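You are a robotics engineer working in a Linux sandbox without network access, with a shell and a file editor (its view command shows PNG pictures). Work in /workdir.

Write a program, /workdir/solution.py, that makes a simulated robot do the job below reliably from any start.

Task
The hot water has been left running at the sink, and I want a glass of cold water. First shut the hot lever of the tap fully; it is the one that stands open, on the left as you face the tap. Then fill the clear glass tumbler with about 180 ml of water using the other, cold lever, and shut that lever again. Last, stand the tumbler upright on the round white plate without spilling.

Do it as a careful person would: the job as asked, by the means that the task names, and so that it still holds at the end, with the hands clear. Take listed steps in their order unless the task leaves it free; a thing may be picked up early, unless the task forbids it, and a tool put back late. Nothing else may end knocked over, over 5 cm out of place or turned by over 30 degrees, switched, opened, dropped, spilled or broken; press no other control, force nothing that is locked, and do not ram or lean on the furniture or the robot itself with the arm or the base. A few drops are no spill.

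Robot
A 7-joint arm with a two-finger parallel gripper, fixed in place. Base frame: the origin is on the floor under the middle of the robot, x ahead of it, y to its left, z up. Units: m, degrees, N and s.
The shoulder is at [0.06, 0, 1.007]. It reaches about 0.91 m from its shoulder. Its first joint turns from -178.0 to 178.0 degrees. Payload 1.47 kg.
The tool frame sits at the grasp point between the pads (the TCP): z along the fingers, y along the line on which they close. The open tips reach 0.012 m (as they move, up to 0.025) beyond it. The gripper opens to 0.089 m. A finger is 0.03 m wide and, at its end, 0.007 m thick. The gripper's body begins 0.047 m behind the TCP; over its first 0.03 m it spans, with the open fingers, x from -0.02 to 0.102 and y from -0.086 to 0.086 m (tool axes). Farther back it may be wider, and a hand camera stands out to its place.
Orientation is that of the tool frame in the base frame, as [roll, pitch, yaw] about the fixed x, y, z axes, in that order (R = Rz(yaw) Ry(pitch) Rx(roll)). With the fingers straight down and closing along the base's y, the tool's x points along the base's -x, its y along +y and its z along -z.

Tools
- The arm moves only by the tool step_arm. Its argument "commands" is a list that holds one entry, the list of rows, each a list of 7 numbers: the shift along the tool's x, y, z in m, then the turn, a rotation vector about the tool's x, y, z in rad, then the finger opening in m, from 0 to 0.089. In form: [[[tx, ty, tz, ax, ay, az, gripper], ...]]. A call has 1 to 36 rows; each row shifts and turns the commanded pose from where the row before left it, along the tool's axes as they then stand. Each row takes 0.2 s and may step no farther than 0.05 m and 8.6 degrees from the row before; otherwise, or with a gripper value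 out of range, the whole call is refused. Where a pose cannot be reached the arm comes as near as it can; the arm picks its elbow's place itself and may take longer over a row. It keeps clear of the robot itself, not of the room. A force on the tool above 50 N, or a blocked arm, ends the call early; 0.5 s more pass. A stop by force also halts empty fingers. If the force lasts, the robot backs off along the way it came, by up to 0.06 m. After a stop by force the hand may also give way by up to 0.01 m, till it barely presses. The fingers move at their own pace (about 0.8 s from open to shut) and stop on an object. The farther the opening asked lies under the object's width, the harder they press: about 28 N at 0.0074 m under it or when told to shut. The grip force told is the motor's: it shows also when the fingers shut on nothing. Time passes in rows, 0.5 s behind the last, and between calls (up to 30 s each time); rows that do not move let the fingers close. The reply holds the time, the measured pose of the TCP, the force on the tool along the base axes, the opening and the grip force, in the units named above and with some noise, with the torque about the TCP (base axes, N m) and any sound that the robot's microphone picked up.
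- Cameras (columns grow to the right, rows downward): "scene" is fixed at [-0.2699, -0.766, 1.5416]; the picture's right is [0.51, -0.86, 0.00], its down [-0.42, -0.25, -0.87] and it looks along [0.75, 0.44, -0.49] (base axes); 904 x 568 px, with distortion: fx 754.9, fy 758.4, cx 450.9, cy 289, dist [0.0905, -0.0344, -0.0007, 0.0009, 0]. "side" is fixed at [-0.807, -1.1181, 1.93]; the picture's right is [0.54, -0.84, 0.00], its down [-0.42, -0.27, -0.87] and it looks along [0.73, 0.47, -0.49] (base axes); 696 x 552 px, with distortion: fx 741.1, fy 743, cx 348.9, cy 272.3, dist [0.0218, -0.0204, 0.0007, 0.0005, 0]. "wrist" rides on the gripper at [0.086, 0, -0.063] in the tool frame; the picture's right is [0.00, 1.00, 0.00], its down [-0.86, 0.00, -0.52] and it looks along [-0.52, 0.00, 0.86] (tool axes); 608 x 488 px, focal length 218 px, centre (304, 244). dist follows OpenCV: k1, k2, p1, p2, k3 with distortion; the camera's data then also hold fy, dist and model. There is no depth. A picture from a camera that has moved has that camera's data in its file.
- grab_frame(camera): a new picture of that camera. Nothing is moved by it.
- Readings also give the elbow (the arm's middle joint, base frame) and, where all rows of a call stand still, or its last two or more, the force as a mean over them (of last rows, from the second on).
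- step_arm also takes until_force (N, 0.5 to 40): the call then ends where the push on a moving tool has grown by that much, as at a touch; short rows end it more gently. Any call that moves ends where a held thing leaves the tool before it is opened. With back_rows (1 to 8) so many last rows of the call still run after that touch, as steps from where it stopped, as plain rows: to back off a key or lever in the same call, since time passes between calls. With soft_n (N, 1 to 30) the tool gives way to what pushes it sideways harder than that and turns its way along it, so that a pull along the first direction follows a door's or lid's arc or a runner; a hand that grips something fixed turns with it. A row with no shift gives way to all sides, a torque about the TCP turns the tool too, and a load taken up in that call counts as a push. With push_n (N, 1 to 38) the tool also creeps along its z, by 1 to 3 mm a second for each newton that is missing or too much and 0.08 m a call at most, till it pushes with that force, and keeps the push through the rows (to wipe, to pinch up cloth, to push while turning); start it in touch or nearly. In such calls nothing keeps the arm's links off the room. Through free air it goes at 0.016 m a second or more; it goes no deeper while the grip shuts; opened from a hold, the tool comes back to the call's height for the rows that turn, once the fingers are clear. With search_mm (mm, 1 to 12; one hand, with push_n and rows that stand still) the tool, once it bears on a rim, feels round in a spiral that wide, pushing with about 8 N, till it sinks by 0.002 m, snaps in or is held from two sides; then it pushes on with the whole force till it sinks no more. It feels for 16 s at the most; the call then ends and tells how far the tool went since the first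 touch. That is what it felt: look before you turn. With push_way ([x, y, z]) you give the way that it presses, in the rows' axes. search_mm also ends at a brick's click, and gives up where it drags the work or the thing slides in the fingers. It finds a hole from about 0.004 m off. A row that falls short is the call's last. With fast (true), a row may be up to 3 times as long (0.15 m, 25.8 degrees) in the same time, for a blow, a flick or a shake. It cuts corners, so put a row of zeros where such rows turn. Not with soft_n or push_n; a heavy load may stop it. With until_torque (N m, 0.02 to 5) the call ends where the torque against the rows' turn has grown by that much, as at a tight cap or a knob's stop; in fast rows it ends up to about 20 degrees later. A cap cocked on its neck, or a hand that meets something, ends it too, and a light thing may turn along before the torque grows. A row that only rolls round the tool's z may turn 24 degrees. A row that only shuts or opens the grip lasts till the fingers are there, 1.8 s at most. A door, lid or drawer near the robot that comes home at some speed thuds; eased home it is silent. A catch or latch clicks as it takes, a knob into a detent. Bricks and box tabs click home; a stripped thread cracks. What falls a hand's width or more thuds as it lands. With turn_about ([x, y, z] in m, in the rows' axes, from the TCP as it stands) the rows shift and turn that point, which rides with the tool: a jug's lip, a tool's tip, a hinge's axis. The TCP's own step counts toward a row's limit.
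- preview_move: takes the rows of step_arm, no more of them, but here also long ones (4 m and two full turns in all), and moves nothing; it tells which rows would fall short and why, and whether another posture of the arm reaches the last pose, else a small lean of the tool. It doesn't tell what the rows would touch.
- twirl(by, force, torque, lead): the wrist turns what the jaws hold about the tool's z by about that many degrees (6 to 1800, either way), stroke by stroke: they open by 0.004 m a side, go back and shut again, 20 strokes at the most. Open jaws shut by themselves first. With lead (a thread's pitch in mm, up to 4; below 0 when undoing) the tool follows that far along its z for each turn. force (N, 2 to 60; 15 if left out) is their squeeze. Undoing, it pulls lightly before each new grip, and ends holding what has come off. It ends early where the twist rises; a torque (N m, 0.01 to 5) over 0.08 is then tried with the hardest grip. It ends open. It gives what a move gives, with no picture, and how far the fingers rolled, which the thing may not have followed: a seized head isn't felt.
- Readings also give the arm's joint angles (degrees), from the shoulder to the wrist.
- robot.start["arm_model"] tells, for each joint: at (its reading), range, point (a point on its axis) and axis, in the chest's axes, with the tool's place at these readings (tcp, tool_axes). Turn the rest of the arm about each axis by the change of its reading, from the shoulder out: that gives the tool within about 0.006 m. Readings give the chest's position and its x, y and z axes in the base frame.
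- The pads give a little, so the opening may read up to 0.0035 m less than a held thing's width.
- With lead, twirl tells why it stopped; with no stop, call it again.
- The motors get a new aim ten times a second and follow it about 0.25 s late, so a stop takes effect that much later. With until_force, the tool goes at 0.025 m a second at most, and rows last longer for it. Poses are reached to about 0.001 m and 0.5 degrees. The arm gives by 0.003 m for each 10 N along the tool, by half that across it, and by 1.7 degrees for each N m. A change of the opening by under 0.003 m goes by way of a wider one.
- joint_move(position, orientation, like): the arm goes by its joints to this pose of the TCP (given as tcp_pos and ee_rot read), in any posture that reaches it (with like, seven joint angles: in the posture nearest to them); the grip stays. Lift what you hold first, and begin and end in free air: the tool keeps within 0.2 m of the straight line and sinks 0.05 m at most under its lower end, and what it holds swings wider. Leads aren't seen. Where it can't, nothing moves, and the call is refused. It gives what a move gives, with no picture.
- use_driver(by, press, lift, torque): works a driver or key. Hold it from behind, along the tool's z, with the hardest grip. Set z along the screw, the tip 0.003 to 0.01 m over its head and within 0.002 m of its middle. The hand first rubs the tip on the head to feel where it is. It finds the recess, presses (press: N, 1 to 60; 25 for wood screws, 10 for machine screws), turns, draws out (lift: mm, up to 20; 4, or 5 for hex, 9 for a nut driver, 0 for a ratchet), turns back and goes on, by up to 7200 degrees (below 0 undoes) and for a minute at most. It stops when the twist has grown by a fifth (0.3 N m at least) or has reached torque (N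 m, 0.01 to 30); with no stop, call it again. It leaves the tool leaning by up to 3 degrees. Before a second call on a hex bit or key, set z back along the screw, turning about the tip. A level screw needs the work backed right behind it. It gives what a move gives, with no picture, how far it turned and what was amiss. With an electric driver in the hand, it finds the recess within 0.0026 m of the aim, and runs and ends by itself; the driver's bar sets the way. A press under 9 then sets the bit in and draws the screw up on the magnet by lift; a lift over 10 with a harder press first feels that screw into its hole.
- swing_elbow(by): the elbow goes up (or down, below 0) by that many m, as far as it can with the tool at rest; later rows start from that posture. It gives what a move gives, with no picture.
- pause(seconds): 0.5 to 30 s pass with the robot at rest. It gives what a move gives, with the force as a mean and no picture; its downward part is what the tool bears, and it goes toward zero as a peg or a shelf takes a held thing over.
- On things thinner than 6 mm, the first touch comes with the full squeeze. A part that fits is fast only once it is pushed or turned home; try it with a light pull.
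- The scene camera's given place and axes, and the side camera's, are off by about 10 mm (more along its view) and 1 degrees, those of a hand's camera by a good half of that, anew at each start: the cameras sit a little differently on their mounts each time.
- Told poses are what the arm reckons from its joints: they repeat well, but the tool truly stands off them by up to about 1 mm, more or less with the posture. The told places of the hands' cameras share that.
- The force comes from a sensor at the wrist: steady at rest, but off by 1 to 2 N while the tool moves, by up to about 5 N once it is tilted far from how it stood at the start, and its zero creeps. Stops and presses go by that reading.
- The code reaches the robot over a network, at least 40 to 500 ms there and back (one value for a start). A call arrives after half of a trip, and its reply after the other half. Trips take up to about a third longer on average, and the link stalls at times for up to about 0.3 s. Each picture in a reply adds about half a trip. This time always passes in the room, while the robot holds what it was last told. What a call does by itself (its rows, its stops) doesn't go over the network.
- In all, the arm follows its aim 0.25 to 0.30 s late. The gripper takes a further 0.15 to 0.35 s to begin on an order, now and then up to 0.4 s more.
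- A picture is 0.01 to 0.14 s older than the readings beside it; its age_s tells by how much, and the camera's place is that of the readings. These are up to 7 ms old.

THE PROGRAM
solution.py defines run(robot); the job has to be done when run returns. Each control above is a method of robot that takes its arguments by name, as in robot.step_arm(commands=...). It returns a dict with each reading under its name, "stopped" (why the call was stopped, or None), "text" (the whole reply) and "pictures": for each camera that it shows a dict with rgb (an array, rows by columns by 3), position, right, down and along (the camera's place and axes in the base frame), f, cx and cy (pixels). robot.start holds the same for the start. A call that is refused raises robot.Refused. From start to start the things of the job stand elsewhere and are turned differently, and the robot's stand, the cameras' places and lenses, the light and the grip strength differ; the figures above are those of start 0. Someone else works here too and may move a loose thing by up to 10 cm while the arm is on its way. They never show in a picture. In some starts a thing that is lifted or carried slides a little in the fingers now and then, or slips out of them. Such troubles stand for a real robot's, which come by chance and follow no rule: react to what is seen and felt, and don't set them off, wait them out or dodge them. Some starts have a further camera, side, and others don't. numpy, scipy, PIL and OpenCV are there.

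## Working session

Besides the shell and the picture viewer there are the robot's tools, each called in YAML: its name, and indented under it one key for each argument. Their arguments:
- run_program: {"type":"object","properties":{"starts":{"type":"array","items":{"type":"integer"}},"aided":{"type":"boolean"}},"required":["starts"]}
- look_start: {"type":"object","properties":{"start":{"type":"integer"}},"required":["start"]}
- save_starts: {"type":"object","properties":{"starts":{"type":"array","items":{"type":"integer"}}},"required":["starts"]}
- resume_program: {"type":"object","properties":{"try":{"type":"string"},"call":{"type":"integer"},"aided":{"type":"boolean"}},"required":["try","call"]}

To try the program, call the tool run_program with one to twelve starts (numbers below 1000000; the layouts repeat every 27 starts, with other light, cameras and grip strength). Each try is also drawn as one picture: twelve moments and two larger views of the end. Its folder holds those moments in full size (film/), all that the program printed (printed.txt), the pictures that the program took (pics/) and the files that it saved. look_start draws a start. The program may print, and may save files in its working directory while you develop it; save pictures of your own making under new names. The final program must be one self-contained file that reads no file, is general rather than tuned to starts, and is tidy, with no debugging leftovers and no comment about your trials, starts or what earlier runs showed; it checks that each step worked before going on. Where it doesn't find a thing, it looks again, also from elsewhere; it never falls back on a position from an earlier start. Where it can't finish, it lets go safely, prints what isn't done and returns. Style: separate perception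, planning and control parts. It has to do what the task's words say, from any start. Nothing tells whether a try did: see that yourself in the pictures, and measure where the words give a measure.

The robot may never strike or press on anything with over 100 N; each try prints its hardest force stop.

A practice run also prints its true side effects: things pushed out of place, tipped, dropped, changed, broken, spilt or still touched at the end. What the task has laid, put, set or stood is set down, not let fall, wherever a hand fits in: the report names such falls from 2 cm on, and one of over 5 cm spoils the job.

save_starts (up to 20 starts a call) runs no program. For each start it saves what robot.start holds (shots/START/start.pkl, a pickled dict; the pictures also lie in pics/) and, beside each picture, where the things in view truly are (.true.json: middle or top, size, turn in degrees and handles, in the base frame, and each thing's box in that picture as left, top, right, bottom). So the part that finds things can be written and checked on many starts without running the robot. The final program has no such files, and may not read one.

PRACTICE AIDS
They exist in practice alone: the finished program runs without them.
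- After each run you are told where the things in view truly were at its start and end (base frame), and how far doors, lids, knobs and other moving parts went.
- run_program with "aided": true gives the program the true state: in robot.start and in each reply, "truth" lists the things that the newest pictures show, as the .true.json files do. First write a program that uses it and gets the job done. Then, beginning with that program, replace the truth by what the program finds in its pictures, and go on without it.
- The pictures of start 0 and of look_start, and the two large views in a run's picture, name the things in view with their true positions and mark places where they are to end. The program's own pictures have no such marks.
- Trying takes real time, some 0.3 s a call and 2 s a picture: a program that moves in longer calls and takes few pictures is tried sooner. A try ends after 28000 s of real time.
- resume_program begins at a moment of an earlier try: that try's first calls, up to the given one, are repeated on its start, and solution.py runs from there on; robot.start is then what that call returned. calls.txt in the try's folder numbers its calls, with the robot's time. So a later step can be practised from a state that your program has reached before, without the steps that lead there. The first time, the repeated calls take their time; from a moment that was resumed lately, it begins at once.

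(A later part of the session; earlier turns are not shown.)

```bash
cd /workdir && cat src/0_common* src/1_perception*
```

```text
"""Shut the hot lever, draw 180 ml of cold water into the tumbler and stand it on the plate.

With one hand the tumbler is dipped under a gentle stream, left on the counter while the
cold lever is shut, and then carried to the plate.

Poses are 4 x 4 matrices in the base frame. The tap's frame has its origin on the floor
under the riser, x towards the wall and y to the left as one faces the tap.
"""
from dataclasses import dataclass, field
from itertools import product

import cv2
import numpy as np
from scipy.ndimage import gaussian_filter1d, map_coordinates
from scipy.optimize import least_squares
from scipy.spatial.transform import Rotation

UP = np.array([0.0, 0.0, 1.0])


class Trouble(Exception):
    """A step could not be done."""


# ======================================================================================
# Geometry, and the shapes of the things
# ======================================================================================

WORKTOP = 0.914                                   # height of the counter
DECK = 0.916                                      # height of the sink's rim
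SINK_RIM = (-0.458, 0.049, -0.492, 0.328)         # x from, x to, y from, y to (tap's frame)
BASINS = ((-0.420, -0.052, -0.066, 0.288), (-0.420, -0.052, -0.452, -0.091))
COUNTER_FRONT, COUNTER_CORNER, WALL = -0.480, 0.585, 0.100

HOT, COLD = 1, -1                                 # the side of the tap that a lever is on
LEVER_AXIS_HEIGHT = 0.966
LEVER_HANDLE, LEVER_LENGTH = 0.066, 0.086
ROD_RADII = (0.0045, 0.0065)                      # at a lever's root and at its tip
SPOUT_REACH, SPOUT_RADIUS, OUTLET_HEIGHT = 0.191, 0.011, 1.086

GLASS_RADIUS, GLASS_HEIGHT = 0.0385, 0.092
RIM_RADIUS, RIM_HEIGHT = 0.0391, 0.0913           # the glass's dark lip
FLOOR_RADIUS, FLOOR_HEIGHT = 0.0332, 0.0125       # its floor inside
MOUTH_RADIUS = 0.0380                             # inside, at the top
PLATE_RADIUS, PLATE_RIM_HEIGHT, PLATE_WELL_HEIGHT = 0.100, 0.020, 0.006


def unit(v):
    return v / np.maximum(np.linalg.norm(v, axis=-1, keepdims=True), 1e-12)


def pose_of(position=(0, 0, 0), rotation=np.eye(3)):
    pose = np.eye(4)
    pose[:3, :3], pose[:3, 3] = rotation, position
    return pose


def turn(vector):
    return Rotation.from_rotvec(vector).as_matrix()


def yawed(x, y, yaw, z=0.0):
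    return pose_of((x, y, z), turn(yaw * UP))


def apply(pose, points):
    return np.asarray(points, float) @ pose[:3, :3].T + pose[:3, 3]


def shifted(pose, by):
    return pose_of(pose[:3, 3] + by, pose[:3, :3])


def backed(pose, distance):
    """The pose drawn back along the fingers."""
    return shifted(pose, -distance * pose[:3, 2])


def level_ahead(pose):
    return unit(pose[:3, 2] * [1, 1, 0])


def gap(a, b):
    """The shift (m) and the turn (degrees) between two poses."""
    angle = Rotation.from_matrix(a[:3, :3].T @ b[:3, :3]).magnitude()
    return np.linalg.norm(b[:3, 3] - a[:3, 3]), np.degrees(angle)


def blend(a, b, shares):
    """Poses on the straight way from a to b."""
    shares = np.asarray(shares, float)[:, None]
    vector = Rotation.from_matrix(a[:3, :3].T @ b[:3, :3]).as_rotvec()
    poses = np.tile(np.eye(4), (len(shares), 1, 1))
    poses[:, :3, :3] = a[:3, :3] @ turn(shares * vector)
    poses[:, :3, 3] = a[:3, 3] + shares * (b[:3, 3] - a[:3, 3])
    return poses


def lever_point(side, angle, radius):
    """Points on a lever's rod in the tap's frame; angle is 0 degrees when it is shut."""
    angle, radius = np.broadcast_arrays(np.radians(angle), radius)
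    splay = 0.072 + 0.12 * (radius - LEVER_HANDLE)
    return np.stack([-radius * np.sin(angle), side * splay,
                     LEVER_AXIS_HEIGHT + radius * np.cos(angle)], -1)


def spout_line(swivel):
    """The middle line of the gooseneck in the tap's frame, from the riser to the outlet."""
    bend, arc = SPOUT_REACH / 2, np.linspace(0, np.pi, 37)
    out = np.r_[np.zeros(9), bend * (1 - np.cos(arc)), np.full(2, SPOUT_REACH)]
    height = np.r_[np.linspace(1.012, 1.094, 9), 1.102 + bend * np.sin(arc), 1.094, OUTLET_HEIGHT]
    swivel = np.radians(swivel)
    return np.stack([-out * np.cos(swivel), -out * np.sin(swivel), height], -1)


@dataclass
class Room:
    """What has been found so far; None for what has not. Glass and plate are given by feet."""
    tap: np.ndarray
    swivel: float = 0.0
    levers: dict = field(default_factory=lambda: {HOT: None, COLD: None})
    glass: np.ndarray = None
    home: np.ndarray = None           # where the glass stood at first
    plate: np.ndarray = None

    def local(self, points):
        return apply(np.linalg.inv(self.tap), points)

    def outlet(self):
        return apply(self.tap, spout_line(self.swivel)[-1])

    def from_plate(self, points):
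        """The level distance from the plate's edge, below 0 over the plate."""
        if self.plate is None:
            return np.full(np.shape(points)[:-1], np.inf)
        return np.linalg.norm((points - self.plate)[..., :2], axis=-1) - PLATE_RADIUS

    def ground(self, points):
        """The places under points where a glass would stand: on the counter or in the plate."""
        places = np.array(points, float)
        places[..., 2] = WORKTOP + PLATE_WELL_HEIGHT * (self.from_plate(places) < 0)
        return places


# ======================================================================================
# Perception
# ======================================================================================

NOTHING, FINGERS, ROOM = range(3)


class View:
    """A picture and its camera. For the hand's camera also the tool's pose and opening."""

    def __init__(self, picture, tool=None, opening=None):
        self.lens, self.tool, self.opening = picture, tool, opening
        smooth = cv2.GaussianBlur(picture["rgb"].astype(np.float32), (0, 0), 0.6)
        self.image = np.log(smooth + 0.15 * smooth.mean())      # contrasts, whatever the light
        axes = np.stack([picture["right"], picture["down"], picture["along"]], 1)
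        self.told = pose_of(picture["position"], Rotation.from_matrix(axes).as_matrix())
        self.remount(np.eye(4))

    def remount(self, mount):
        """Corrects the camera's told pose, and marks what each pixel shows."""
        self.pose = self.told @ mount
        self.shows = np.full(self.image.shape[:2], ROOM, np.float32)
        if self.tool is None:
            return
        inner, tip = self.opening / 2 - 0.003, 0.030 - 0.17 * self.opening
        corners = np.array([(x, y, z) for x in (-0.018, 0.018) for y, z in (
            (inner, tip), (inner + 0.013, tip), (inner + 0.028, tip - 0.045),
            (inner - 0.003, tip - 0.045), (0.086, -0.04))])
        for side in (1, -1):
            pixels = self.project(apply(self.tool, corners * (1, side, 1)))
            cv2.fillConvexPoly(self.shows, cv2.convexHull(pixels.astype(np.int32)), FINGERS)
        self.shows[int(self.project(apply(self.tool, (0.03, 0, -0.0495)))[1]):] = NOTHING

    def scale(self, point):
        """Pixels to the metre at that point."""
        return self.lens["f"] / np.linalg.norm(point - self.pose[:3, 3])

    def project(self, points, pose=None):
        """The pixels of points; far off the picture for those behind the camera."""
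        x, y, z = np.moveaxis(apply(np.linalg.inv(self.pose if pose is None else pose), points),
                              -1, 0)
        x, y = x / np.maximum(z, 1e-6), y / np.maximum(z, 1e-6)
        if "dist" in self.lens:
            k1, k2, p1, p2, k3 = self.lens["dist"]
            r2 = np.minimum(x * x + y * y, 1.0)
            gain = 1 + r2 * (k1 + r2 * (k2 + r2 * k3))
            x, y = (x * gain + 2 * p1 * x * y + p2 * (r2 + 2 * x * x),
                    y * gain + 2 * p2 * x * y + p1 * (r2 + 2 * y * y))
        lens = self.lens
        pixels = [lens["f"] * x + lens["cx"], lens.get("fy", lens["f"]) * y + lens["cy"]]
        return np.clip(np.stack(pixels, -1), -1e4, 1e4)

    def sample(self, pixels, over=ROOM):
        """The colours at pixels, and whether these show the room (or else the fingers)."""
        shape, count = pixels.shape[:-1], pixels.size // 2
        grid = np.resize(pixels.astype(np.float32), (count // 1024 + 1, 1024, 2))
        colours = cv2.remap(self.image, grid, None, cv2.INTER_LINEAR,
                            borderMode=cv2.BORDER_REPLICATE).reshape(-1, 3)
        clear = cv2.remap(self.shows, grid, None, cv2.INTER_NEAREST).ravel() >= over
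        return colours[:count].reshape(*shape, 3), clear[:count].reshape(shape)

    def from_above(self, frame, xs, ys, height):
        """The picture redrawn on a level grid (rows along x) of a frame."""
        x, y = np.meshgrid(xs, ys, indexing="ij")
        return self.sample(self.project(apply(frame, np.stack([x, y, 0 * x + height], -1))))

    def profiles(self, outline, reach, over):
        """Colours across an outline, from its outside to its inside.

        Gives the outline's pixels, its normals in the picture, the offsets along these,
        the colours there, and which profiles are in clear view.
        """
        pixels = self.project(outline.points)
        along = unit(self.project(outline.points + 1e-4 * outline.along) - pixels)
        inward = self.project(outline.points + 1e-4 * outline.inward) - pixels
        normals = unit(inward - np.sum(inward * along, 1, keepdims=True) * along)
        offsets = np.arange(-reach - 4, reach + 4.1, 0.5)
        colours, clear = self.sample(
            pixels[:, None, None] + offsets[:, None, None] * normals[:, None, None]
            + np.arange(-2, 3)[:, None] * along[:, None, None], over)
        return pixels, normals, offsets, colours.mean(2), clear.all((1, 2))

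    def trace(self, outline, reach, response, over=ROOM):
        """Where an outline's edge really lies in the picture, within reach (pixels)."""
        pixels, normals, offsets, colours, clear = self.profiles(outline, reach, over)
        strength = response(colours)
        near = np.where(np.abs(offsets) <= reach, np.exp(-0.5 * (offsets / reach) ** 2), 0)
        best = np.clip(np.argmax(strength * near, 1), 1, len(offsets) - 2)
        before, peak, after = (strength[np.arange(len(best)), best + i] for i in (-1, 0, 1))
        between = np.clip(0.5 * (before - after) / np.minimum(before - 2 * peak + after, -1e-6),
                          -1, 1)
        shifts = offsets[best] + 0.5 * between
        weights = np.clip(peak / 0.04, 0, 1) * clear
        return Trace(pixels + shifts[:, None] * normals, normals, weights, np.mean(clear))


@dataclass
class Outline:
    """Points on an edge, with its direction and the direction to its inside."""
    points: np.ndarray
    along: np.ndarray
    inward: np.ndarray

    def placed(self, pose):
        rotation = pose[:3, :3].T
        return Outline(apply(pose, self.points), self.along @ rotation, self.inward @ rotation)

    def __add__(self, other):
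        return Outline(np.vstack([self.points, other.points]), np.vstack([self.along, other.along]),
                       np.vstack([self.inward, other.inward]))


@dataclass
class Trace:
    """Pixels found on an edge, its normals, how distinct it is (0 to 1), and the share in view."""
    pixels: np.ndarray
    normals: np.ndarray
    weights: np.ndarray
    in_view: float

    def misses(self, pixels):
        return self.weights * np.sum((pixels - self.pixels) * self.normals, 1)

    def support(self, pixels, within):
        """The share of the outline that lies on a distinct edge. A third of it may be hidden."""
        close = np.abs(np.sum((pixels - self.pixels) * self.normals, 1)) < within
        return np.mean(self.weights * close) / max(self.in_view, 0.67)


def slope(profiles):
    return 2 * gaussian_filter1d(profiles, 1.2, axis=1, order=1)


def darker_inside(colours):
    return -slope(colours.mean(2))


def whiter_inside(colours):
    return slope(colours[..., 2])


def any_change(colours):
    return np.linalg.norm(slope(colours), axis=2) / np.sqrt(3)


def blueness(colours):
    return colours[..., 1:].mean(-1) - colours[..., 0]


def bluer_inside(colours):
    return 2 * slope(blueness(colours))


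def dark_line(scale, gain=1.6):
    """The response to the glass's lip, as thick as it looks at that scale."""
    width = np.hypot(2.0, 0.0014 * scale)
    return lambda colours: gain * width ** 2 * gaussian_filter1d(colours.mean(2), width, 1, order=2)


def segment(start, end, inward, count):
    points = np.linspace(start, end, count)
    return Outline(points, np.tile(unit(points[-1] - points[0]), (count, 1)),
                   np.tile(np.array(inward, float), (count, 1)))


def circle(radius, height, count=72, first=0.0, last=360.0, centre=(0, 0)):
    angles = np.radians(first + (last - first) * (np.arange(count) + 0.5) / count)
    outward = np.stack([np.cos(angles), np.sin(angles), 0 * angles], 1)
    return Outline((*centre, height) + radius * outward, np.cross(UP, outward), -outward)


def rounded_box(box, corner, height, spacing=0.012):
    x0, x1, y0, y1 = np.add(box, (corner, -corner, corner, -corner))
    centres = np.array([(x1, y1), (x0, y1), (x0, y0), (x1, y0), (x1, y1)])
    parts = []
    for quarter, (here, there) in enumerate(zip(centres, centres[1:])):
        parts.append(circle(corner, height, int(1.6 * corner / spacing),
                            90 * quarter, 90 * quarter + 90, here))
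        outward = turn(np.pi / 2 * quarter * UP)[:, 1]
        parts.append(segment((*here, height) + corner * outward,
                             (*there, height) + corner * outward, -outward,
                             int(np.linalg.norm(there - here) / spacing)))
    return sum(parts[1:], parts[0])


def finger_outline(opening):
    """The edges of the open fingers that the hand's camera sees against the room."""
    parts = []
    for side in (1, -1):
        pad, back = side * opening / 2, side * (opening / 2 + 0.0075)
        edge = pad + side * 0.0009
        parts += [segment((0.010, edge, 0.012), (-0.009, edge, 0.012), (0, side, 0), 10),
                  segment((-0.014, pad, 0.006), (-0.014, pad, -0.018), (0, side, 0), 10),
                  segment((0.015, back, 0.010), (0.015, back, 0.002), (0, -side, 0), 5),
                  segment((0.015, pad + side * 0.0025, 0.0106),
                          (0.015, back - side * 0.0025, 0.0106), (0, 0, -1), 3)]
    return sum(parts[1:], parts[0])


BASIN_EDGES = rounded_box(BASINS[0], 0.05, WORKTOP) + rounded_box(BASINS[1], 0.05, WORKTOP)
RIM_EDGE = rounded_box(SINK_RIM, 0.02, (WORKTOP + DECK) / 2)
COUNTER_EDGE = segment((COUNTER_FRONT, SINK_RIM[2], WORKTOP),
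                       (COUNTER_FRONT, COUNTER_CORNER, WORKTOP), (-1, 0, 0), 80)


def find_sink(views):
    """The tap's frame to a few centimetres, and by what factor it beats any other place.

    The pictures are laid on the counter's plane, and the sink's outline is tried wherever
    the robot could face it and reach the tap.
    """
    cell, half = 0.006, 128
    xs, ys = np.arange(-0.8, 1.9, cell), np.arange(-1.8, 1.8, cell)
    slopes, seen = 0, 0
    for view in views:
        colours, clear = view.from_above(np.eye(4), xs, ys, WORKTOP)
        shade = cv2.GaussianBlur(colours.mean(2), (0, 0), 1.0)
        clear = cv2.erode(clear.astype(np.float32), np.ones((5, 5)))
        gradient = np.stack(np.gradient(shade), -1) * clear[..., None]
        slopes = slopes + gradient / (np.linalg.norm(gradient, axis=-1, keepdims=True) + 0.04)
        seen = seen + clear
    slopes = cv2.GaussianBlur(slopes / np.sqrt(np.maximum(seen, 1))[..., None], (0, 0), 1.5)
    x, y = np.meshgrid(xs[half:-half], ys[half:-half], indexing="ij")
    yaws, scores = np.radians(np.arange(-75, 75.1, 1.5)), []
    for yaw in yaws:
        outline = (BASIN_EDGES + RIM_EDGE + COUNTER_EDGE).placed(yawed(0, 0, yaw))
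        template = np.zeros((2 * half + 1, 2 * half + 1, 2), np.float32)
        rows, columns = np.round(outline.points[:, :2] / cell).astype(int).T + half
        np.add.at(template, (rows, columns), -outline.inward[:, :2])
        before_counter = x * np.cos(yaw) + y * np.sin(yaw) > -COUNTER_FRONT
        scores.append(cv2.matchTemplate(slopes.astype(np.float32), template, cv2.TM_CCORR)
                      * (before_counter & (np.hypot(x, y) < 1.1)))
    scores = np.array(scores)
    turned, row, column = np.unravel_index(np.argmax(scores), scores.shape)
    elsewhere = np.hypot(x - x[row, column], y - y[row, column]) > 0.15
    return (yawed(x[row, column], y[row, column], yaws[turned]),
            scores.max() / max(scores[:, elsewhere].max(), 1e-6))


def fit_sink(views, tap, mount, reaches):
    """Refines the tap's frame and the hand camera's mount together.

    The sink's edges and the fingers' have to fit in all the hand's pictures. Also gives the
    support for the basins in the best of them.
    """
    def unpack(x):
        return tap @ yawed(*x[:3]), pose_of(x[3:6], turn(x[6:9]))

    spread = np.r_[0.05, 0.05, 0.1, np.full(3, 0.008), np.full(3, 0.012)]
    x = np.r_[0, 0, 0, mount[:3, 3], Rotation.from_matrix(mount[:3, :3]).as_rotvec()]
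    for reach in reaches:
        frame, mount = unpack(x)
        room_edges, hand_edges = [], []
        for view in views:
            view.remount(mount)
            for outline, response in ((BASIN_EDGES, darker_inside), (RIM_EDGE, any_change)):
                trace = view.trace(outline.placed(frame), reach, response)
                room_edges.append((view, outline, trace))
            if view.opening > 0.087:
                fingers = finger_outline(view.opening).placed(view.tool)
                trace = view.trace(fingers, 2 * reach, darker_inside, NOTHING)
                hand_edges.append((view, fingers, trace))

        def misses(x):
            frame, mount = unpack(x)
            return np.concatenate(
                [trace.misses(view.project(apply(frame, outline.points), view.told @ mount))
                 for view, outline, trace in room_edges]
                + [0.5 * trace.misses(view.project(outline.points, view.told @ mount))
                   for view, outline, trace in hand_edges] + [x / spread])

        x = least_squares(misses, x, loss="cauchy", f_scale=reach / 4, x_scale=spread,
                          max_nfev=8).x
    frame, mount = unpack(x)
    for view in views:
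        view.remount(mount)
    return frame, mount, max(trace.support(view.project(apply(frame, outline.points)), 1.5)
                             for view, outline, trace in room_edges if outline is BASIN_EDGES)


def ring_colours(view, centres, radius, band, over, lean=np.eye(3)):
    """Colours just outside, on and just inside circles; and where these are in view."""
    ring = circle(1.0, 0.0, 36).points @ lean.T
    pixels = [view.project(centres[:, None] + (radius + step) * ring) for step in (band, 0, -band)]
    colours, clear = zip(*(view.sample(part, over) for part in pixels))
    return colours, np.all(clear, 0)


def rim_evidence(view, centres, over=ROOM, lean=np.eye(3)):
    """How much of a thin dark ring there is round each centre (0 to 1)."""
    band = 0.0015 + 1.7 / view.scale(centres.mean(0))
    colours, clear = ring_colours(view, centres, RIM_RADIUS, band, over, lean)
    outer, on, inner = (c.mean(2) for c in colours)
    return np.mean(clear * np.clip((np.minimum(outer, inner) - on) / 0.06, 0, 1), 1)


def disc_evidence(view, centres):
    """How much of a white disc's edge there is round each centre (0 to 1)."""
    (outer, _, inner), clear = ring_colours(view, centres, PLATE_RADIUS, 0.008, ROOM)
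    return np.mean(clear * np.clip((inner - outer)[..., 2] / 0.15, -1, 1), 1)


def counter_grid(room, step, near=None):
    """Places on the counter where a thing could stand: all, or those round a last known one."""
    if near is None:
        x, y = np.meshgrid(np.arange(-0.48, WALL, step), np.arange(-0.8, 0.95, step))
    else:
        x, y = np.meshgrid(*(c + np.arange(-0.13, 0.13, step) for c in room.local(near)[:2]))
    x0, x1, y0, y1 = *BASINS[0][:2], BASINS[1][2], BASINS[0][3]
    keep = ~((x0 < x) & (x < x1) & (y0 < y) & (y < y1))
    return apply(room.tap, np.stack([x[keep], y[keep], np.full(keep.sum(), WORKTOP)], 1))


def fit_ring(view, ring, centre, response, reach, lean):
    """Fits a ring that may shift sideways, lean about that much, and rise as it does.

    Gives its support and its pose.
    """
    def posed(x):
        return pose_of(centre + x[:3], turn((*x[3:], 0)))

    def pixels(x):
        return view.project(apply(posed(x), ring.points))

    x, spread = np.zeros(5), np.array([0.02, 0.02, 0.05 * lean, lean, lean])
    grain = max(1.0, 0.001 * view.scale(centre))                # a pixel or a millimetre
    for within in (reach, reach, 2.5):
        trace = view.trace(ring.placed(posed(x)), within * grain, response)
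        x = least_squares(lambda x: np.r_[trace.misses(pixels(x)), x / spread], x, loss="cauchy",
                          f_scale=grain, x_scale=spread, max_nfev=15).x
    return trace.support(pixels(x), 1.4 * grain), posed(x)


def likeliest(centres, scores, count=4):
    """The centres with the best scores, well apart from each other."""
    for _ in range(count):
        centre = centres[np.argmax(scores)]
        scores = np.where(np.linalg.norm(centres - centre, axis=1) < 0.02, -1, scores)
        yield centre


GLASS_RIM, PLATE_EDGE = circle(RIM_RADIUS, 0.0), circle(PLATE_RADIUS, 0.0, 90)


def find_glass(view, room, near=None):
    """The point under the lip of the glass as it stands on the counter or the plate, or None."""
    feet = room.ground(counter_grid(room, 0.003 if near is None else 0.002, near))
    if not len(feet):
        return None
    centres, found = feet + RIM_HEIGHT * UP, []
    for centre in likeliest(centres, rim_evidence(view, centres)):
        support, lip = fit_ring(view, GLASS_RIM, centre, dark_line(view.scale(centre)), 4, 0.02)
        found.append((support * rim_evidence(view, lip[None, :3, 3], lean=lip[:3, :3])[0], lip))
    score, lip = max(found, key=lambda fit: fit[0])
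    return room.ground(lip[:3, 3]) if score > 0.55 else None


def find_plate(view, room, near=None):
    """The point of the counter under the plate's middle, or None."""
    centres = counter_grid(room, 0.005, near) + PLATE_RIM_HEIGHT * UP
    support, edge = max((fit_ring(view, PLATE_EDGE, centre, whiter_inside, 7, 0.001)
                         for centre in likeliest(centres, disc_evidence(view, centres))),
                        key=lambda fit: fit[0])
    return edge[:3, 3] - PLATE_RIM_HEIGHT * UP if support > 0.7 else None


def fit_held_lip(view, centre):
    """Fits the lip's pose to a ring about that centre. Gives its support and the pose.

    Only a deeply dark line counts in full: the water's edge and the glass's floor are paler.
    """
    def posed(x):
        return pose_of(centre + x[:3],
                       turn(x[3] * view.tool[:3, 1] + x[4] * level_ahead(view.tool)))

    def pixels(x):
        return view.project(apply(posed(x), GLASS_RIM.points))

    x, spread, scale = np.zeros(5), np.array([0.005, 0.005, 0.005, 0.03, 0.01]), view.scale(centre)
    for reach in (0.0025 * scale, 0.0015 * scale):
        trace = view.trace(GLASS_RIM.placed(posed(x)), reach, dark_line(scale, 0.4), FINGERS)
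        x = least_squares(lambda x: np.r_[trace.misses(pixels(x)), x / spread], x,
                          loss="cauchy", x_scale=spread, max_nfev=15).x
    return trace.support(pixels(x), 0.001 * scale), posed(x)


def find_held_glass(view):
    """The glass's pose between the fingers, wherever it has slid to; None if it is not there."""
    axes, fits = (level_ahead(view.tool), view.tool[:3, 1], UP), []
    for top in np.arange(0.044, -0.02, -0.012):
        offsets = np.mgrid[-0.015:0.025:0.001, -0.003:0.0031:0.0015, top - 0.012:top:0.001]
        centres = view.tool[:3, 3] + offsets.reshape(3, -1).T @ axes
        fits.append(fit_held_lip(view, centres[np.argmax(rim_evidence(view, centres, FINGERS))]))
    support, lip = max(fits, key=lambda fit: fit[0])
    return lip @ pose_of(-RIM_HEIGHT * UP) if support > 0.6 else None


def inner_radius(height):
    return np.interp(height, (FLOOR_HEIGHT, GLASS_HEIGHT), (FLOOR_RADIUS, MOUTH_RADIUS))


def water_volume(view, glass):
    """The millilitres in the held glass, from the bluish edge of the water; None if none shows."""
    ahead = level_ahead(view.tool)
    heights, forward = np.mgrid[FLOOR_HEIGHT + 0.004:GLASS_HEIGHT - 0.014:0.001,
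                                -0.003:0.0031:0.001].reshape(2, -1, 1)
    (outer, _, inner), clear = ring_colours(view, apply(glass, heights * UP) + forward * ahead,
                                            inner_radius(heights)[..., None], 0.001, FINGERS)
    best = np.argmax(np.mean(clear * np.clip(blueness(inner - outer), -0.05, 0.05), 1))

    def edge(x):
        return circle(inner_radius(x[2]), 0.0).placed(
            pose_of(apply(glass, x[2] * UP) + (*x[:2], 0)))

    x = np.r_[forward[best] * ahead[:2], heights[best]]
    for reach in (3, 2):
        trace = view.trace(edge(x), reach, bluer_inside, FINGERS)
        x = least_squares(lambda x: trace.misses(view.project(edge(x).points)), x,
                          loss="cauchy", x_scale=0.001, max_nfev=15).x
    low, high = FLOOR_RADIUS, inner_radius(x[2])
    volume = 1e6 * np.pi / 3 * (x[2] - FLOOR_HEIGHT) * (low ** 2 + low * high + high ** 2)
    return volume if trace.support(view.project(edge(x).points), 1.0) > 0.55 else None


def across_tube(view, lines, radius, offsets):
    """Colours across tubes with these middle lines, at offsets that count in radii."""
    aside = radius * unit(np.cross(np.gradient(lines, axis=-2), lines - view.pose[:3, 3]))
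    points = lines[..., None, :] + aside[..., None, :] * np.reshape(offsets, (-1, 1))
    colours, clear = view.sample(view.project(points))
    return colours, clear.all(-1)


def find_lever(view, room, side):
    """A lever's angle, or None. The view has to be from the other side of the tap.

    From there the rod stands against a plain ground, and its underside is a dark band.
    """
    angles, radii = np.arange(-6, 86, 0.5), np.linspace(0.03, LEVER_LENGTH - 0.006, 20)
    rods = apply(room.tap, lever_point(side, angles[:, None], radii))
    thickness = np.interp(radii, (0.02, LEVER_LENGTH), ROD_RADII)[:, None]
    colours, clear = across_tube(view, rods, side * thickness, (-1.3, 0.65, 1.7))
    over, band, under = np.moveaxis(colours.mean(-1), -1, 0)
    scores = np.mean(clear * (np.minimum(over, under) - band), 1)
    return angles[np.argmax(scores)] if scores.max() > 0.2 else None


def find_swivel(views, room):
    """How far the spout is swung round, from the streaks that its chrome shows; or None."""
    angles, offsets = np.arange(-60.0, 60.1), np.linspace(-2.2, 2.2, 23)
    middles = np.abs(offsets[1:] + offsets[:-1]) / 2
    spouts = apply(room.tap, [spout_line(angle)[24:] for angle in angles])
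    scores = 0
    for view in views:
        colours, clear = across_tube(view, spouts, SPOUT_RADIUS, offsets)
        streaks = np.linalg.norm(np.diff(colours, axis=-2), axis=-1)
        streaks = streaks / (streaks + 0.1)
        inside, outside = streaks[..., middles < 1], streaks[..., middles > 1.2]
        scores = scores + np.mean(clear * (inside.mean(-1) - outside.mean(-1)), 1)
    return angles[np.argmax(scores)] if scores.max() > 0.2 else None
```

```bash
cd /workdir && cat src/2_planning* src/3_arm*
```

```text
# ======================================================================================
# Planning
# ======================================================================================

GRASP_HEIGHT = 0.069        # of the TCP over the glass's foot
GRASP_PITCH = 20.0          # degrees that the fingers point under the level on the glass
GRASP_SHORT = 0.003         # the TCP stays this far short of the glass's axis
CARRY_LIFT = 0.012          # of the glass's foot over what lies under it
WANTED_CLEARANCE = 0.04
FREE_HEIGHT = 1.16          # of the TCP, from where on the hand passes well over the glass
JUMP_COST = 0.7             # what a change of posture has to gain over a straight move
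FAIR_COST = 5.0             # a dearer route is taken only where no detour helps
SAME_POSTURE, LONGEST_HOP = 6.0, 70.0           # degrees in any joint

# Places for the hand: the TCP in the tap's frame, its heading and its pitch.
BEFORE_TAP = {HOT: ((-0.41, 0.20, 1.24), 5, 50), COLD: ((-0.40, -0.18, 1.24), 0, 50)}
BESIDE_TAP = {HOT: ((-0.26, 0.26, 1.14), -22, 28), COLD: ((-0.25, -0.23, 1.13), 15, 28)}
OVER_COUNTER = (-0.41, 0.34, 1.18), 35, 40
# The hand goes to the tap and leaves it through these gates, well clear of the spout.
GATES = {HOT: ((-0.31, 0.24, 1.16), 10, 75), COLD: BEFORE_TAP[COLD]}

# The robot's column and the mast behind it: their tops, from the shoulder, and their radii.
STAND = ((0, 0, 0, 0.10), (-0.165, 0.19, 0.55, 0.03))
# Balls round the arm: the joint that one is measured from, its offset along the forearm,
# a joint and its offset along that one's axis, and its radius.
ARM_BALLS = [(3, 0, 3, 0, 0.075), (3, 0, 3, -0.075, 0.058),
             (5, -0.25, 3, 0, 0.06), (5, -0.25, 3, -0.075, 0.058), (5, -0.17, 3, 0, 0.055),
             (5, -0.085, 5, -0.055, 0.042), (5, 0, 5, -0.055, 0.047), (5, 0, 5, 0.025, 0.05)]
# Balls round the hand: x, y, z in the tool frame and radius.
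HAND_BALLS = np.array([
    [0, 0, -0.075, 0.035], [0, 0.045, -0.07, 0.028], [0, -0.045, -0.07, 0.028],
    [0, 0, -0.12, 0.05], [0, 0, -0.17, 0.045], [0, 0, -0.22, 0.045], [0, 0, -0.26, 0.045],
    [0.094, 0, -0.077, 0.027], [-0.04, 0, -0.097, 0.028]])


class Kinematics:
    """The arm's forward and inverse kinematics, for many postures at once."""

    def __init__(self, start):
        model = start["arm_model"]
        chest = np.array(start["chest position"])
        self.at, self.limits = np.array(model["at"]), np.array(model["range"])
        self.points = np.array(model["point"]) + chest
        self.axes = unit(np.array(model["axis"]))
        axes = Rotation.from_matrix(np.array(model["tool_axes"]).T).as_matrix()
        self.tool = pose_of(np.array(model["tcp"]) + chest, axes)
        self.shoulder = self.points[1]

    def forward(self, joints):
        """The tool's poses, and each joint's point and axis."""
        chain = np.tile(np.eye(4), (len(joints), 1, 1))
        link = chain.copy()
        points, axes = [], []
        for point, axis, angle in zip(self.points, self.axes, np.radians(joints - self.at).T):
            points.append(chain[:, :3, :3] @ point + chain[:, :3, 3])
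            axes.append(chain[:, :3, :3] @ axis)
            link[:, :3, :3] = turn(angle[:, None] * axis)
            link[:, :3, 3] = point - link[:, :3, :3] @ point
            chain = chain @ link
        return chain @ self.tool, np.stack(points, 1), np.stack(axes, 1)

    def inverse(self, targets, joints, rounds):
        """Least joint motion towards the targets, as the arm does it; also the misses."""
        lever = 0.3
        for _ in range(rounds):
            tools, points, axes = self.forward(joints)
            twist = targets[:, :3, :3] @ tools[:, :3, :3].transpose(0, 2, 1)
            error = np.hstack([targets[:, :3, 3] - tools[:, :3, 3],
                               lever * Rotation.from_matrix(twist).as_rotvec()])
            columns = np.concatenate([np.cross(axes, tools[:, None, :3, 3] - points),
                                      lever * axes], 2)
            square = columns.transpose(0, 2, 1) @ columns + 1e-4 * np.eye(6)
            step = np.degrees(columns @ np.linalg.solve(square, error[..., None]))[..., 0]
            step *= 20 / np.maximum(np.abs(step).max(1, keepdims=True), 20)
            joints = np.clip(joints + step, *self.limits.T)
        return joints, np.linalg.norm(error, axis=1)

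    def balls(self, joints):
        """Centres and radii of balls that cover the elbow, the forearm and the hand."""
        tools, points, axes = self.forward(joints)
        arm = [points[:, joint] + along * axes[:, 4] + aside * axes[:, hinge]
               for joint, along, hinge, aside, _ in ARM_BALLS]
        hand = np.einsum("nij,kj->nki", tools[:, :3, :3], HAND_BALLS[:, :3]) + tools[:, None, :3, 3]
        radii = np.r_[[ball[-1] for ball in ARM_BALLS], HAND_BALLS[:, 3]]
        return np.concatenate([np.stack(arm, 1), hand], 1), radii

    def seeds(self, target):
        """Postures to start the search from: several elbows, each with several wrists."""
        x, y = target[:2, 3] - self.shoulder[:2]
        bearing = np.degrees(np.arctan2(y, x))
        return np.array([[bearing + swing, lean, -swing, 115, roll, pitch, -roll]
                         for swing, lean in ((-70, 25), (-35, 15), (0, 15), (35, 15), (70, 25),
                                             (0, -35))
                         for roll, pitch in ((0, -30), (0, 30), (80, 30), (-80, 30))], float)


def distance_to_room(room, points, mind_glass):
    """How far points are from the counter, the wall, the cupboards, the tap and the glass."""
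    local = room.local(points)
    x, y, z = np.moveaxis(local, -1, 0)

    def outside(*overshoots):
        return np.linalg.norm(np.maximum(np.stack(overshoots), 0), axis=0)

    spout = spout_line(room.swivel)
    outlet = spout[-1]
    distances = [
        outside(z - DECK, np.minimum(COUNTER_FRONT - x, COUNTER_CORNER - y)),
        WALL - x,
        outside(1.38 - z, WALL - 0.33 - x),                     # the wall cupboards
        outside(0.73 - y, x + 0.2, -0.4 - x, z - 1.25),         # what stands in the far corner
        np.linalg.norm(local[..., None, :] - spout, axis=-1).min(-1) - SPOUT_RADIUS,
        outside(np.hypot(x - outlet[0], y - outlet[1]), z - outlet[2])]      # the stream
    if mind_glass and room.glass is not None:
        offset = points - room.glass
        distances.append(outside(np.linalg.norm(offset[..., :2], axis=-1) - GLASS_RADIUS,
                                 offset[..., 2] - GLASS_HEIGHT))
    return np.min(distances, axis=0)


def distance_to_stand(offsets):
    """How far points, given from the shoulder, are from the robot's own upright parts."""
    distances = []
    for *top, radius in STAND:
        from_top = offsets - top
        from_top[..., 2] = np.maximum(from_top[..., 2], 0)
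        distances.append(np.linalg.norm(from_top, axis=-1) - radius)
    return np.min(distances, axis=0)


@dataclass
class Route:
    """Tool poses to go through. With a posture, the arm jumps to the first by its joints."""
    choice: object
    poses: list
    cost: float
    posture: np.ndarray = None


def shortfall(values, wanted):
    return np.maximum(1 - values / wanted, 0) ** 2


def best_first(routes, dearest=np.inf):
    return sorted((route for route in routes if route.cost < dearest), key=lambda r: r.cost)


class Planner:
    """Plays moves through on the arm's model and picks those with the most room.

    Options map each choice to a list of poses. Routes come best first.
    """

    def __init__(self, kinematics, room):
        self.kinematics, self.room = kinematics, room

    def straight_routes(self, joints, options, mind_glass):
        """The workable routes that go on from the arm's posture as it is."""
        postures = np.tile(joints, (len(options), 1))
        here = self.kinematics.forward(postures[:1])[0][0]
        costs = self._path_cost([[here, *poses] for poses in options.values()],
                                np.arange(len(options)), postures, mind_glass)
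        return best_first(Route(*option, cost) for option, cost in zip(options.items(), costs))

    def jump_routes(self, joints, options, mind_glass):
        """The workable routes that begin in whichever posture suits them."""
        paths, entries = list(options.values()), list(options.items())
        seeds = [np.vstack([joints, self.kinematics.seeds(path[0])]) for path in paths]
        owner = np.repeat(np.arange(len(paths)), len(seeds[0]))
        firsts = np.array([path[0] for path in paths])[owner]
        postures, miss = self.kinematics.inverse(firsts, np.vstack(seeds), 30)
        costs = np.where(miss < 0.001, self._jump_cost(joints, postures), np.inf)
        owner, postures, costs = (values[np.isfinite(costs)] for values in (owner, postures, costs))
        if not len(owner):
            return []
        costs = costs + self._path_cost(paths, owner, postures, mind_glass)
        return best_first(Route(*entries[index], cost, posture)
                          for index, cost, posture in zip(owner, costs, postures))

    def keep_or_choose(self, joints, options, choice):
        """With the glass in hand: the choice so far while it works, or else the best one."""
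        workable = [route.choice for route in self.straight_routes(joints, options, False)]
        if not workable:
            return choice or 0
        return choice if choice in workable else workable[0]

    def hops(self, joints, route):
        """A route's jump as poses with postures, so near each other that the arm keeps its way."""
        count = int(np.ceil(np.abs(route.posture - joints).max() / LONGEST_HOP))
        postures = np.linspace(joints, route.posture, count + 1)[1:]
        return zip([*self.kinematics.forward(postures)[0][:-1], route.poses[0]], postures)

    def _jump_cost(self, joints, postures):
        track = np.linspace(joints, postures, 25)
        places = np.array([self.kinematics.forward(step)[0][:, :3, 3] for step in track[1:]])
        grazes = distance_to_room(self.room, places, True).min(0) < 0.09
        change = np.abs(postures - joints).max(1)
        cost = JUMP_COST + self._track_cost(track, True) + change / 300
        return np.where(grazes | (change < 2 * SAME_POSTURE), np.inf, cost)

    def _path_cost(self, paths, owner, postures, mind_glass):
        track, worst = [postures], np.zeros(len(owner))
        for leg in range(1, len(paths[0])):
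            spans = np.array([gap(path[leg - 1], path[leg]) for path in paths])
            count = int(np.ceil((spans / [0.025, 5.0]).max())) or 1
            shares = np.arange(1, count + 1) / count
            steps = np.array([blend(path[leg - 1], path[leg], shares) for path in paths])
            for targets in steps[owner].transpose(1, 0, 2, 3):
                joints, miss = self.kinematics.inverse(targets, track[-1], 4)
                track.append(joints)
                worst = np.maximum(worst, miss)
        track = np.array(track)
        jerks = np.abs(np.diff(track, axis=0, prepend=track[:1])).max((0, 2))
        travel = np.abs(np.diff(track, axis=0)).max(2).sum(0)
        wrist_bent_back = track[-1, :, 5] < 0
        cost = (self._track_cost(track, mind_glass) + (jerks / 20) ** 2 + travel / 400
                + 3 * wrist_bent_back)
        return np.where(worst > 0.002, np.inf, cost)

    def _track_cost(self, track, mind_glass):
        """The cost of coming near the room, the robot's own stand or the joints' ends,
        and of dropping the elbow. What is too near at the outset must not get much nearer."""
        kinematics = self.kinematics
        clearances, elbow = [], np.inf
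        for joints in track:
            centres, radii = kinematics.balls(joints)
            offsets = centres - kinematics.shoulder
            clearances.append(np.minimum(distance_to_room(self.room, centres, mind_glass),
                                         distance_to_stand(offsets)) - radii)
            elbow = np.minimum(elbow, offsets[:, 0, 2])
        least = np.min(clearances, axis=0)
        low, high = kinematics.limits.T
        margin = np.minimum(track - low, high - track).min(0)
        cost = (3 * shortfall(least, WANTED_CLEARANCE).sum(1) + shortfall(margin, 20).sum(1)
                + 2 * shortfall(elbow, 0.2))
        return np.where((least < np.minimum(0.003, clearances[0] - 0.005)).any(1), np.inf, cost)


def aimed(room, position, heading, pitch):
    """A tool pose with the camera on top; heading 0 faces the wall, pitch points down."""
    heading, pitch = np.radians([heading, pitch])
    ahead = np.array([np.cos(heading), np.sin(heading), 0.0])
    z = np.cos(pitch) * ahead - np.sin(pitch) * UP
    x = np.sin(pitch) * ahead + np.cos(pitch) * UP
    return pose_of(position, room.tap[:3, :3] @ np.stack([x, np.cross(z, x), z], 1))


def bearing(room, origin, target):
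    """The heading from one point to another."""
    x, y, _ = room.local(target) - room.local(origin)
    return np.degrees(np.arctan2(y, x))


def place_pose(room, place, ahead=0.0, swing=0.0):
    (x, y, z), heading, pitch = place
    return aimed(room, apply(room.tap, (x + ahead, y, z)), heading + swing, pitch)


def free_pose(room, tool):
    """A pose near the tool's, and well clear of everything: a gate, or straight over it."""
    x, y, z = room.local(tool[:3, 3])
    if x > -0.33 and abs(y) < 0.3 and z < FREE_HEIGHT:
        return place_pose(room, GATES[HOT if y > 0 else COLD])
    return shifted(tool, max(FREE_HEIGHT - z, 0) * UP)


def lookout_options(room, place):
    """The way to a place to look from, and back out."""
    options = {}
    for nudge in product((-0.02, 0.0, 0.02), (-8, 0, 8)):
        pose = place_pose(room, place, *nudge)
        options[nudge] = [free_pose(room, pose), pose, free_pose(room, pose)]
    return options


def lever_pose(room, side, angle, heading, pitch):
    """The tool on a lever's handle, with the pads lying flat against the rod."""
    handle = apply(room.tap, lever_point(side, angle, LEVER_HANDLE))
    rod = unit(handle - apply(room.tap, lever_point(side, angle, 0.0)))
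    _, y, z = aimed(room, handle, -side * heading, pitch)[:3, :3].T
    y = unit(y - (y @ rod) * rod)
    z = unit(z - (z @ y) * y)
    return pose_of(handle, np.stack([np.cross(y, z), y, z], 1))


def lever_stroke(room, side, start, end, style, count):
    """Poses along a lever's arc. The style gives the hand's heading, its pitch at the
    upright lever, and how far it tilts along with the lever as that opens."""
    heading, pitch, tilt = style
    rate = tilt / max(start, end, 20.0)
    return [lever_pose(room, side, angle, heading, pitch - rate * max(angle, 0))
            for angle in np.linspace(start, end, count)]


def lever_standoffs(room, side, pose):
    """The way in to a lever: through the gate, wide of the spout, then close up."""
    wide = shifted(backed(pose, 0.13), side * 0.045 * room.tap[:3, 1] + 0.02 * UP)
    return place_pose(room, GATES[side]), wide, backed(pose, 0.052)


def lever_options(room, side, start, end):
    options = {}
    for style in product((10, 20, 30), (34, 42), (12, 0, -10)):
        stroke = lever_stroke(room, side, start, end, style, 5)
        options[style] = [*lever_standoffs(room, side, stroke[0]), *stroke,
                          *lever_standoffs(room, side, stroke[-1])[::-1]]
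    return options


def glass_pose(room, foot, heading):
    """The tool as it holds a glass whose foot is at that point."""
    pose = aimed(room, foot + GRASP_HEIGHT * UP, heading, GRASP_PITCH)
    return shifted(pose, -GRASP_SHORT * level_ahead(pose))


def held_foot(tool):
    """Where the foot of a well held glass is."""
    return tool[:3, 3] + GRASP_SHORT * level_ahead(tool) - GRASP_HEIGHT * UP


def glass_standoffs(pose):
    """A high, a far and a near pose before a glass; from the far one the fingers pass over it."""
    near = shifted(pose, -0.062 * level_ahead(pose))
    far = shifted(near, -0.02 * level_ahead(pose) + 0.075 * UP)
    return shifted(far, (FREE_HEIGHT - far[2, 3]) * UP), far, near


def lifted(pose):
    return shifted(pose, CARRY_LIFT * UP)


def can_stand(room, feet):
    """Whether a glass stands level at these places, off the sink's rim and the plate."""
    x, y, _ = np.moveaxis(room.local(feet), -1, 0)
    beside_sink = (y > SINK_RIM[3] + GLASS_RADIUS) | (y < SINK_RIM[2] - GLASS_RADIUS)
    return (beside_sink & (x > COUNTER_FRONT + GLASS_RADIUS) & (x < WALL - 0.1)
            & (room.from_plate(feet) > GLASS_RADIUS + 0.02))


def free_spot(room, near, within, margin):
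    """The nearest place where the glass can stand with that margin all round, or None."""
    feet = counter_grid(room, 0.01, near)
    distances = np.linalg.norm((feet - near)[:, :2], axis=1)
    around = margin * circle(1.0, 0.0, 8).points
    free = can_stand(room, feet[:, None] + around).all(1) & (distances < within)
    return feet[free][np.argmin(distances[free])] if free.any() else None


def stream_options(room, shoulder):
    """The glass just short of the stream, then under it with the camera clear of the spout."""
    foot = room.ground(room.outlet())
    options = {}
    for swing in (-15, 0, 15, 30):
        pose = lifted(glass_pose(room, foot, bearing(room, shoulder, foot) + swing))
        options[swing] = [shifted(pose, -short * level_ahead(pose)) for short in (0.066, 0.014)]
    return options


def stand_options(room, shoulder, foot):
    """The glass over a point and on it, then the hand's way out."""
    options = {}
    for swing in (-30, -15, 0, 15, 30, 45, 60):
        pose = glass_pose(room, foot, bearing(room, shoulder, foot) + swing)
        options[swing] = [lifted(pose), pose, *glass_standoffs(pose)[::-1]]
    return options


def parking_options(room, shoulder):
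    """To where the glass stood at first, or near there."""
    foot = free_spot(room, room.home, 0.18, 0.04)
    if foot is None:
        raise Trouble("there is no room for the glass on the counter")
    return stand_options(room, shoulder, foot)


def plate_options(room, shoulder):
    return stand_options(room, shoulder, room.ground(room.plate))


def pick_options(room, shoulder, onward):
    """Ways to take the glass, each followed by each of the onward ways."""
    options = {}
    for swing in (-45, -30, -15, 0, 15, 30, 45, 60):
        heading = bearing(room, shoulder, room.glass) + swing
        pose = glass_pose(room, room.glass, heading)
        for choice, way in onward.items():
            options[heading, choice] = [*glass_standoffs(pose), pose, lifted(pose), *way]
    return options


def carry_poses(room, tool, goal, higher):
    """The straight way with the glass: low, so that it cannot fall far, but over the plate's rim.

    higher allows for a glass that hangs low in the fingers.
    """
    count = int(np.ceil(max(np.linalg.norm((goal - tool)[:2, 3]) / 0.008, gap(tool, goal)[1] / 3)))
    poses = blend(tool, goal, np.linspace(0, 1, count + 1))
    rim = np.interp(room.from_plate(poses[:, :3, 3]) - GLASS_RADIUS, (0.01, 0.035),
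                    (PLATE_RIM_HEIGHT, 0))
    poses[:, 2, 3] = WORKTOP + rim + CARRY_LIFT + GRASP_HEIGHT + higher
    return poses


# ======================================================================================
# Control: the arm
# ======================================================================================

ROW_TIME, MOST_ROWS = 0.2, 36
OPEN, ROUND_LEVER, ON_GLASS, SHUT = 0.089, 0.04, 0.06, 0.0      # the fingers' openings


def glide(start, targets, speed):
    """Poses, one for each row, that ease from each target to the next."""
    poses = []
    for target in targets:
        shift, angle = gap(start, target)
        if shift > 0.0003 or angle > 0.1:
            count = int(np.ceil(1.5 * max(shift / speed, angle / (200 * speed)) / ROW_TIME))
            shares = np.arange(1, count + 1) / count
            poses.extend(blend(start, target, shares ** 2 * (3 - 2 * shares)))
            start = target
    return poses


class Arm:
    """Moves the tool, keeping track of the commanded pose that each row builds on."""

    def __init__(self, robot):
        self.robot, self.reading = robot, robot.start
        self.command = self.measured()
        self.opening = OPEN

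    def measured(self):
        rotation = Rotation.from_euler("xyz", self.reading["ee_rot"], degrees=True)
        return pose_of(self.reading["tcp_pos"], rotation.as_matrix())

    def joints(self):
        return np.array(self.reading["joint angles"], float)

    def width(self):
        return self.reading["gripper_width"]

    def follow(self, poses, **guards):
        """One row for each pose. Tells whether the arm went through without a stop."""
        for first in range(0, len(poses), MOST_ROWS):
            rows, last = [], self.command
            for pose in poses[first:first + MOST_ROWS]:
                step, last = np.linalg.inv(last) @ pose, pose
                twist = Rotation.from_matrix(step[:3, :3]).as_rotvec()
                rows.append([*step[:3, 3].tolist(), *twist.tolist(), self.opening])
            self.reading = self.robot.step_arm(commands=[rows], **guards)
            if self.reading["stopped"]:
                self.command = self.measured()
                return False
            self.command = last
        return True

    def move(self, *targets, speed=0.2, **guards):
        return self.follow(glide(self.command, targets, speed), **guards)

    def go(self, *targets, speed=0.2):
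        """A move through free air."""
        if not self.move(*targets, speed=speed):
            raise Trouble(f"the arm was stopped on its way ({self.reading['stopped']})")

    def jump(self, pose, posture):
        """A move by the joints. Tells whether the robot took it on."""
        orientation = Rotation.from_matrix(pose[:3, :3]).as_euler("xyz", degrees=True)
        try:
            self.reading = self.robot.joint_move(position=pose[:3, 3].tolist(),
                                                 orientation=orientation.tolist(),
                                                 like=posture.tolist())
        except self.robot.Refused:
            return False
        if self.reading["stopped"]:
            self.command = self.measured()
            raise Trouble(f"the arm was stopped on its way ({self.reading['stopped']})")
        self.command = pose
        return True

    def grip(self, opening, **guards):
        self.opening = opening
        self.follow([self.command] * 2, **guards)

    def rest(self, seconds=0.5):
        """Lets the tool settle, and takes up any offset that a stop or a yield has left."""
        self.reading = self.robot.pause(seconds=seconds)
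        shift, angle = gap(self.command, self.measured())
        if shift > 0.0015 or angle > 0.6:
            self.command = self.measured()
```

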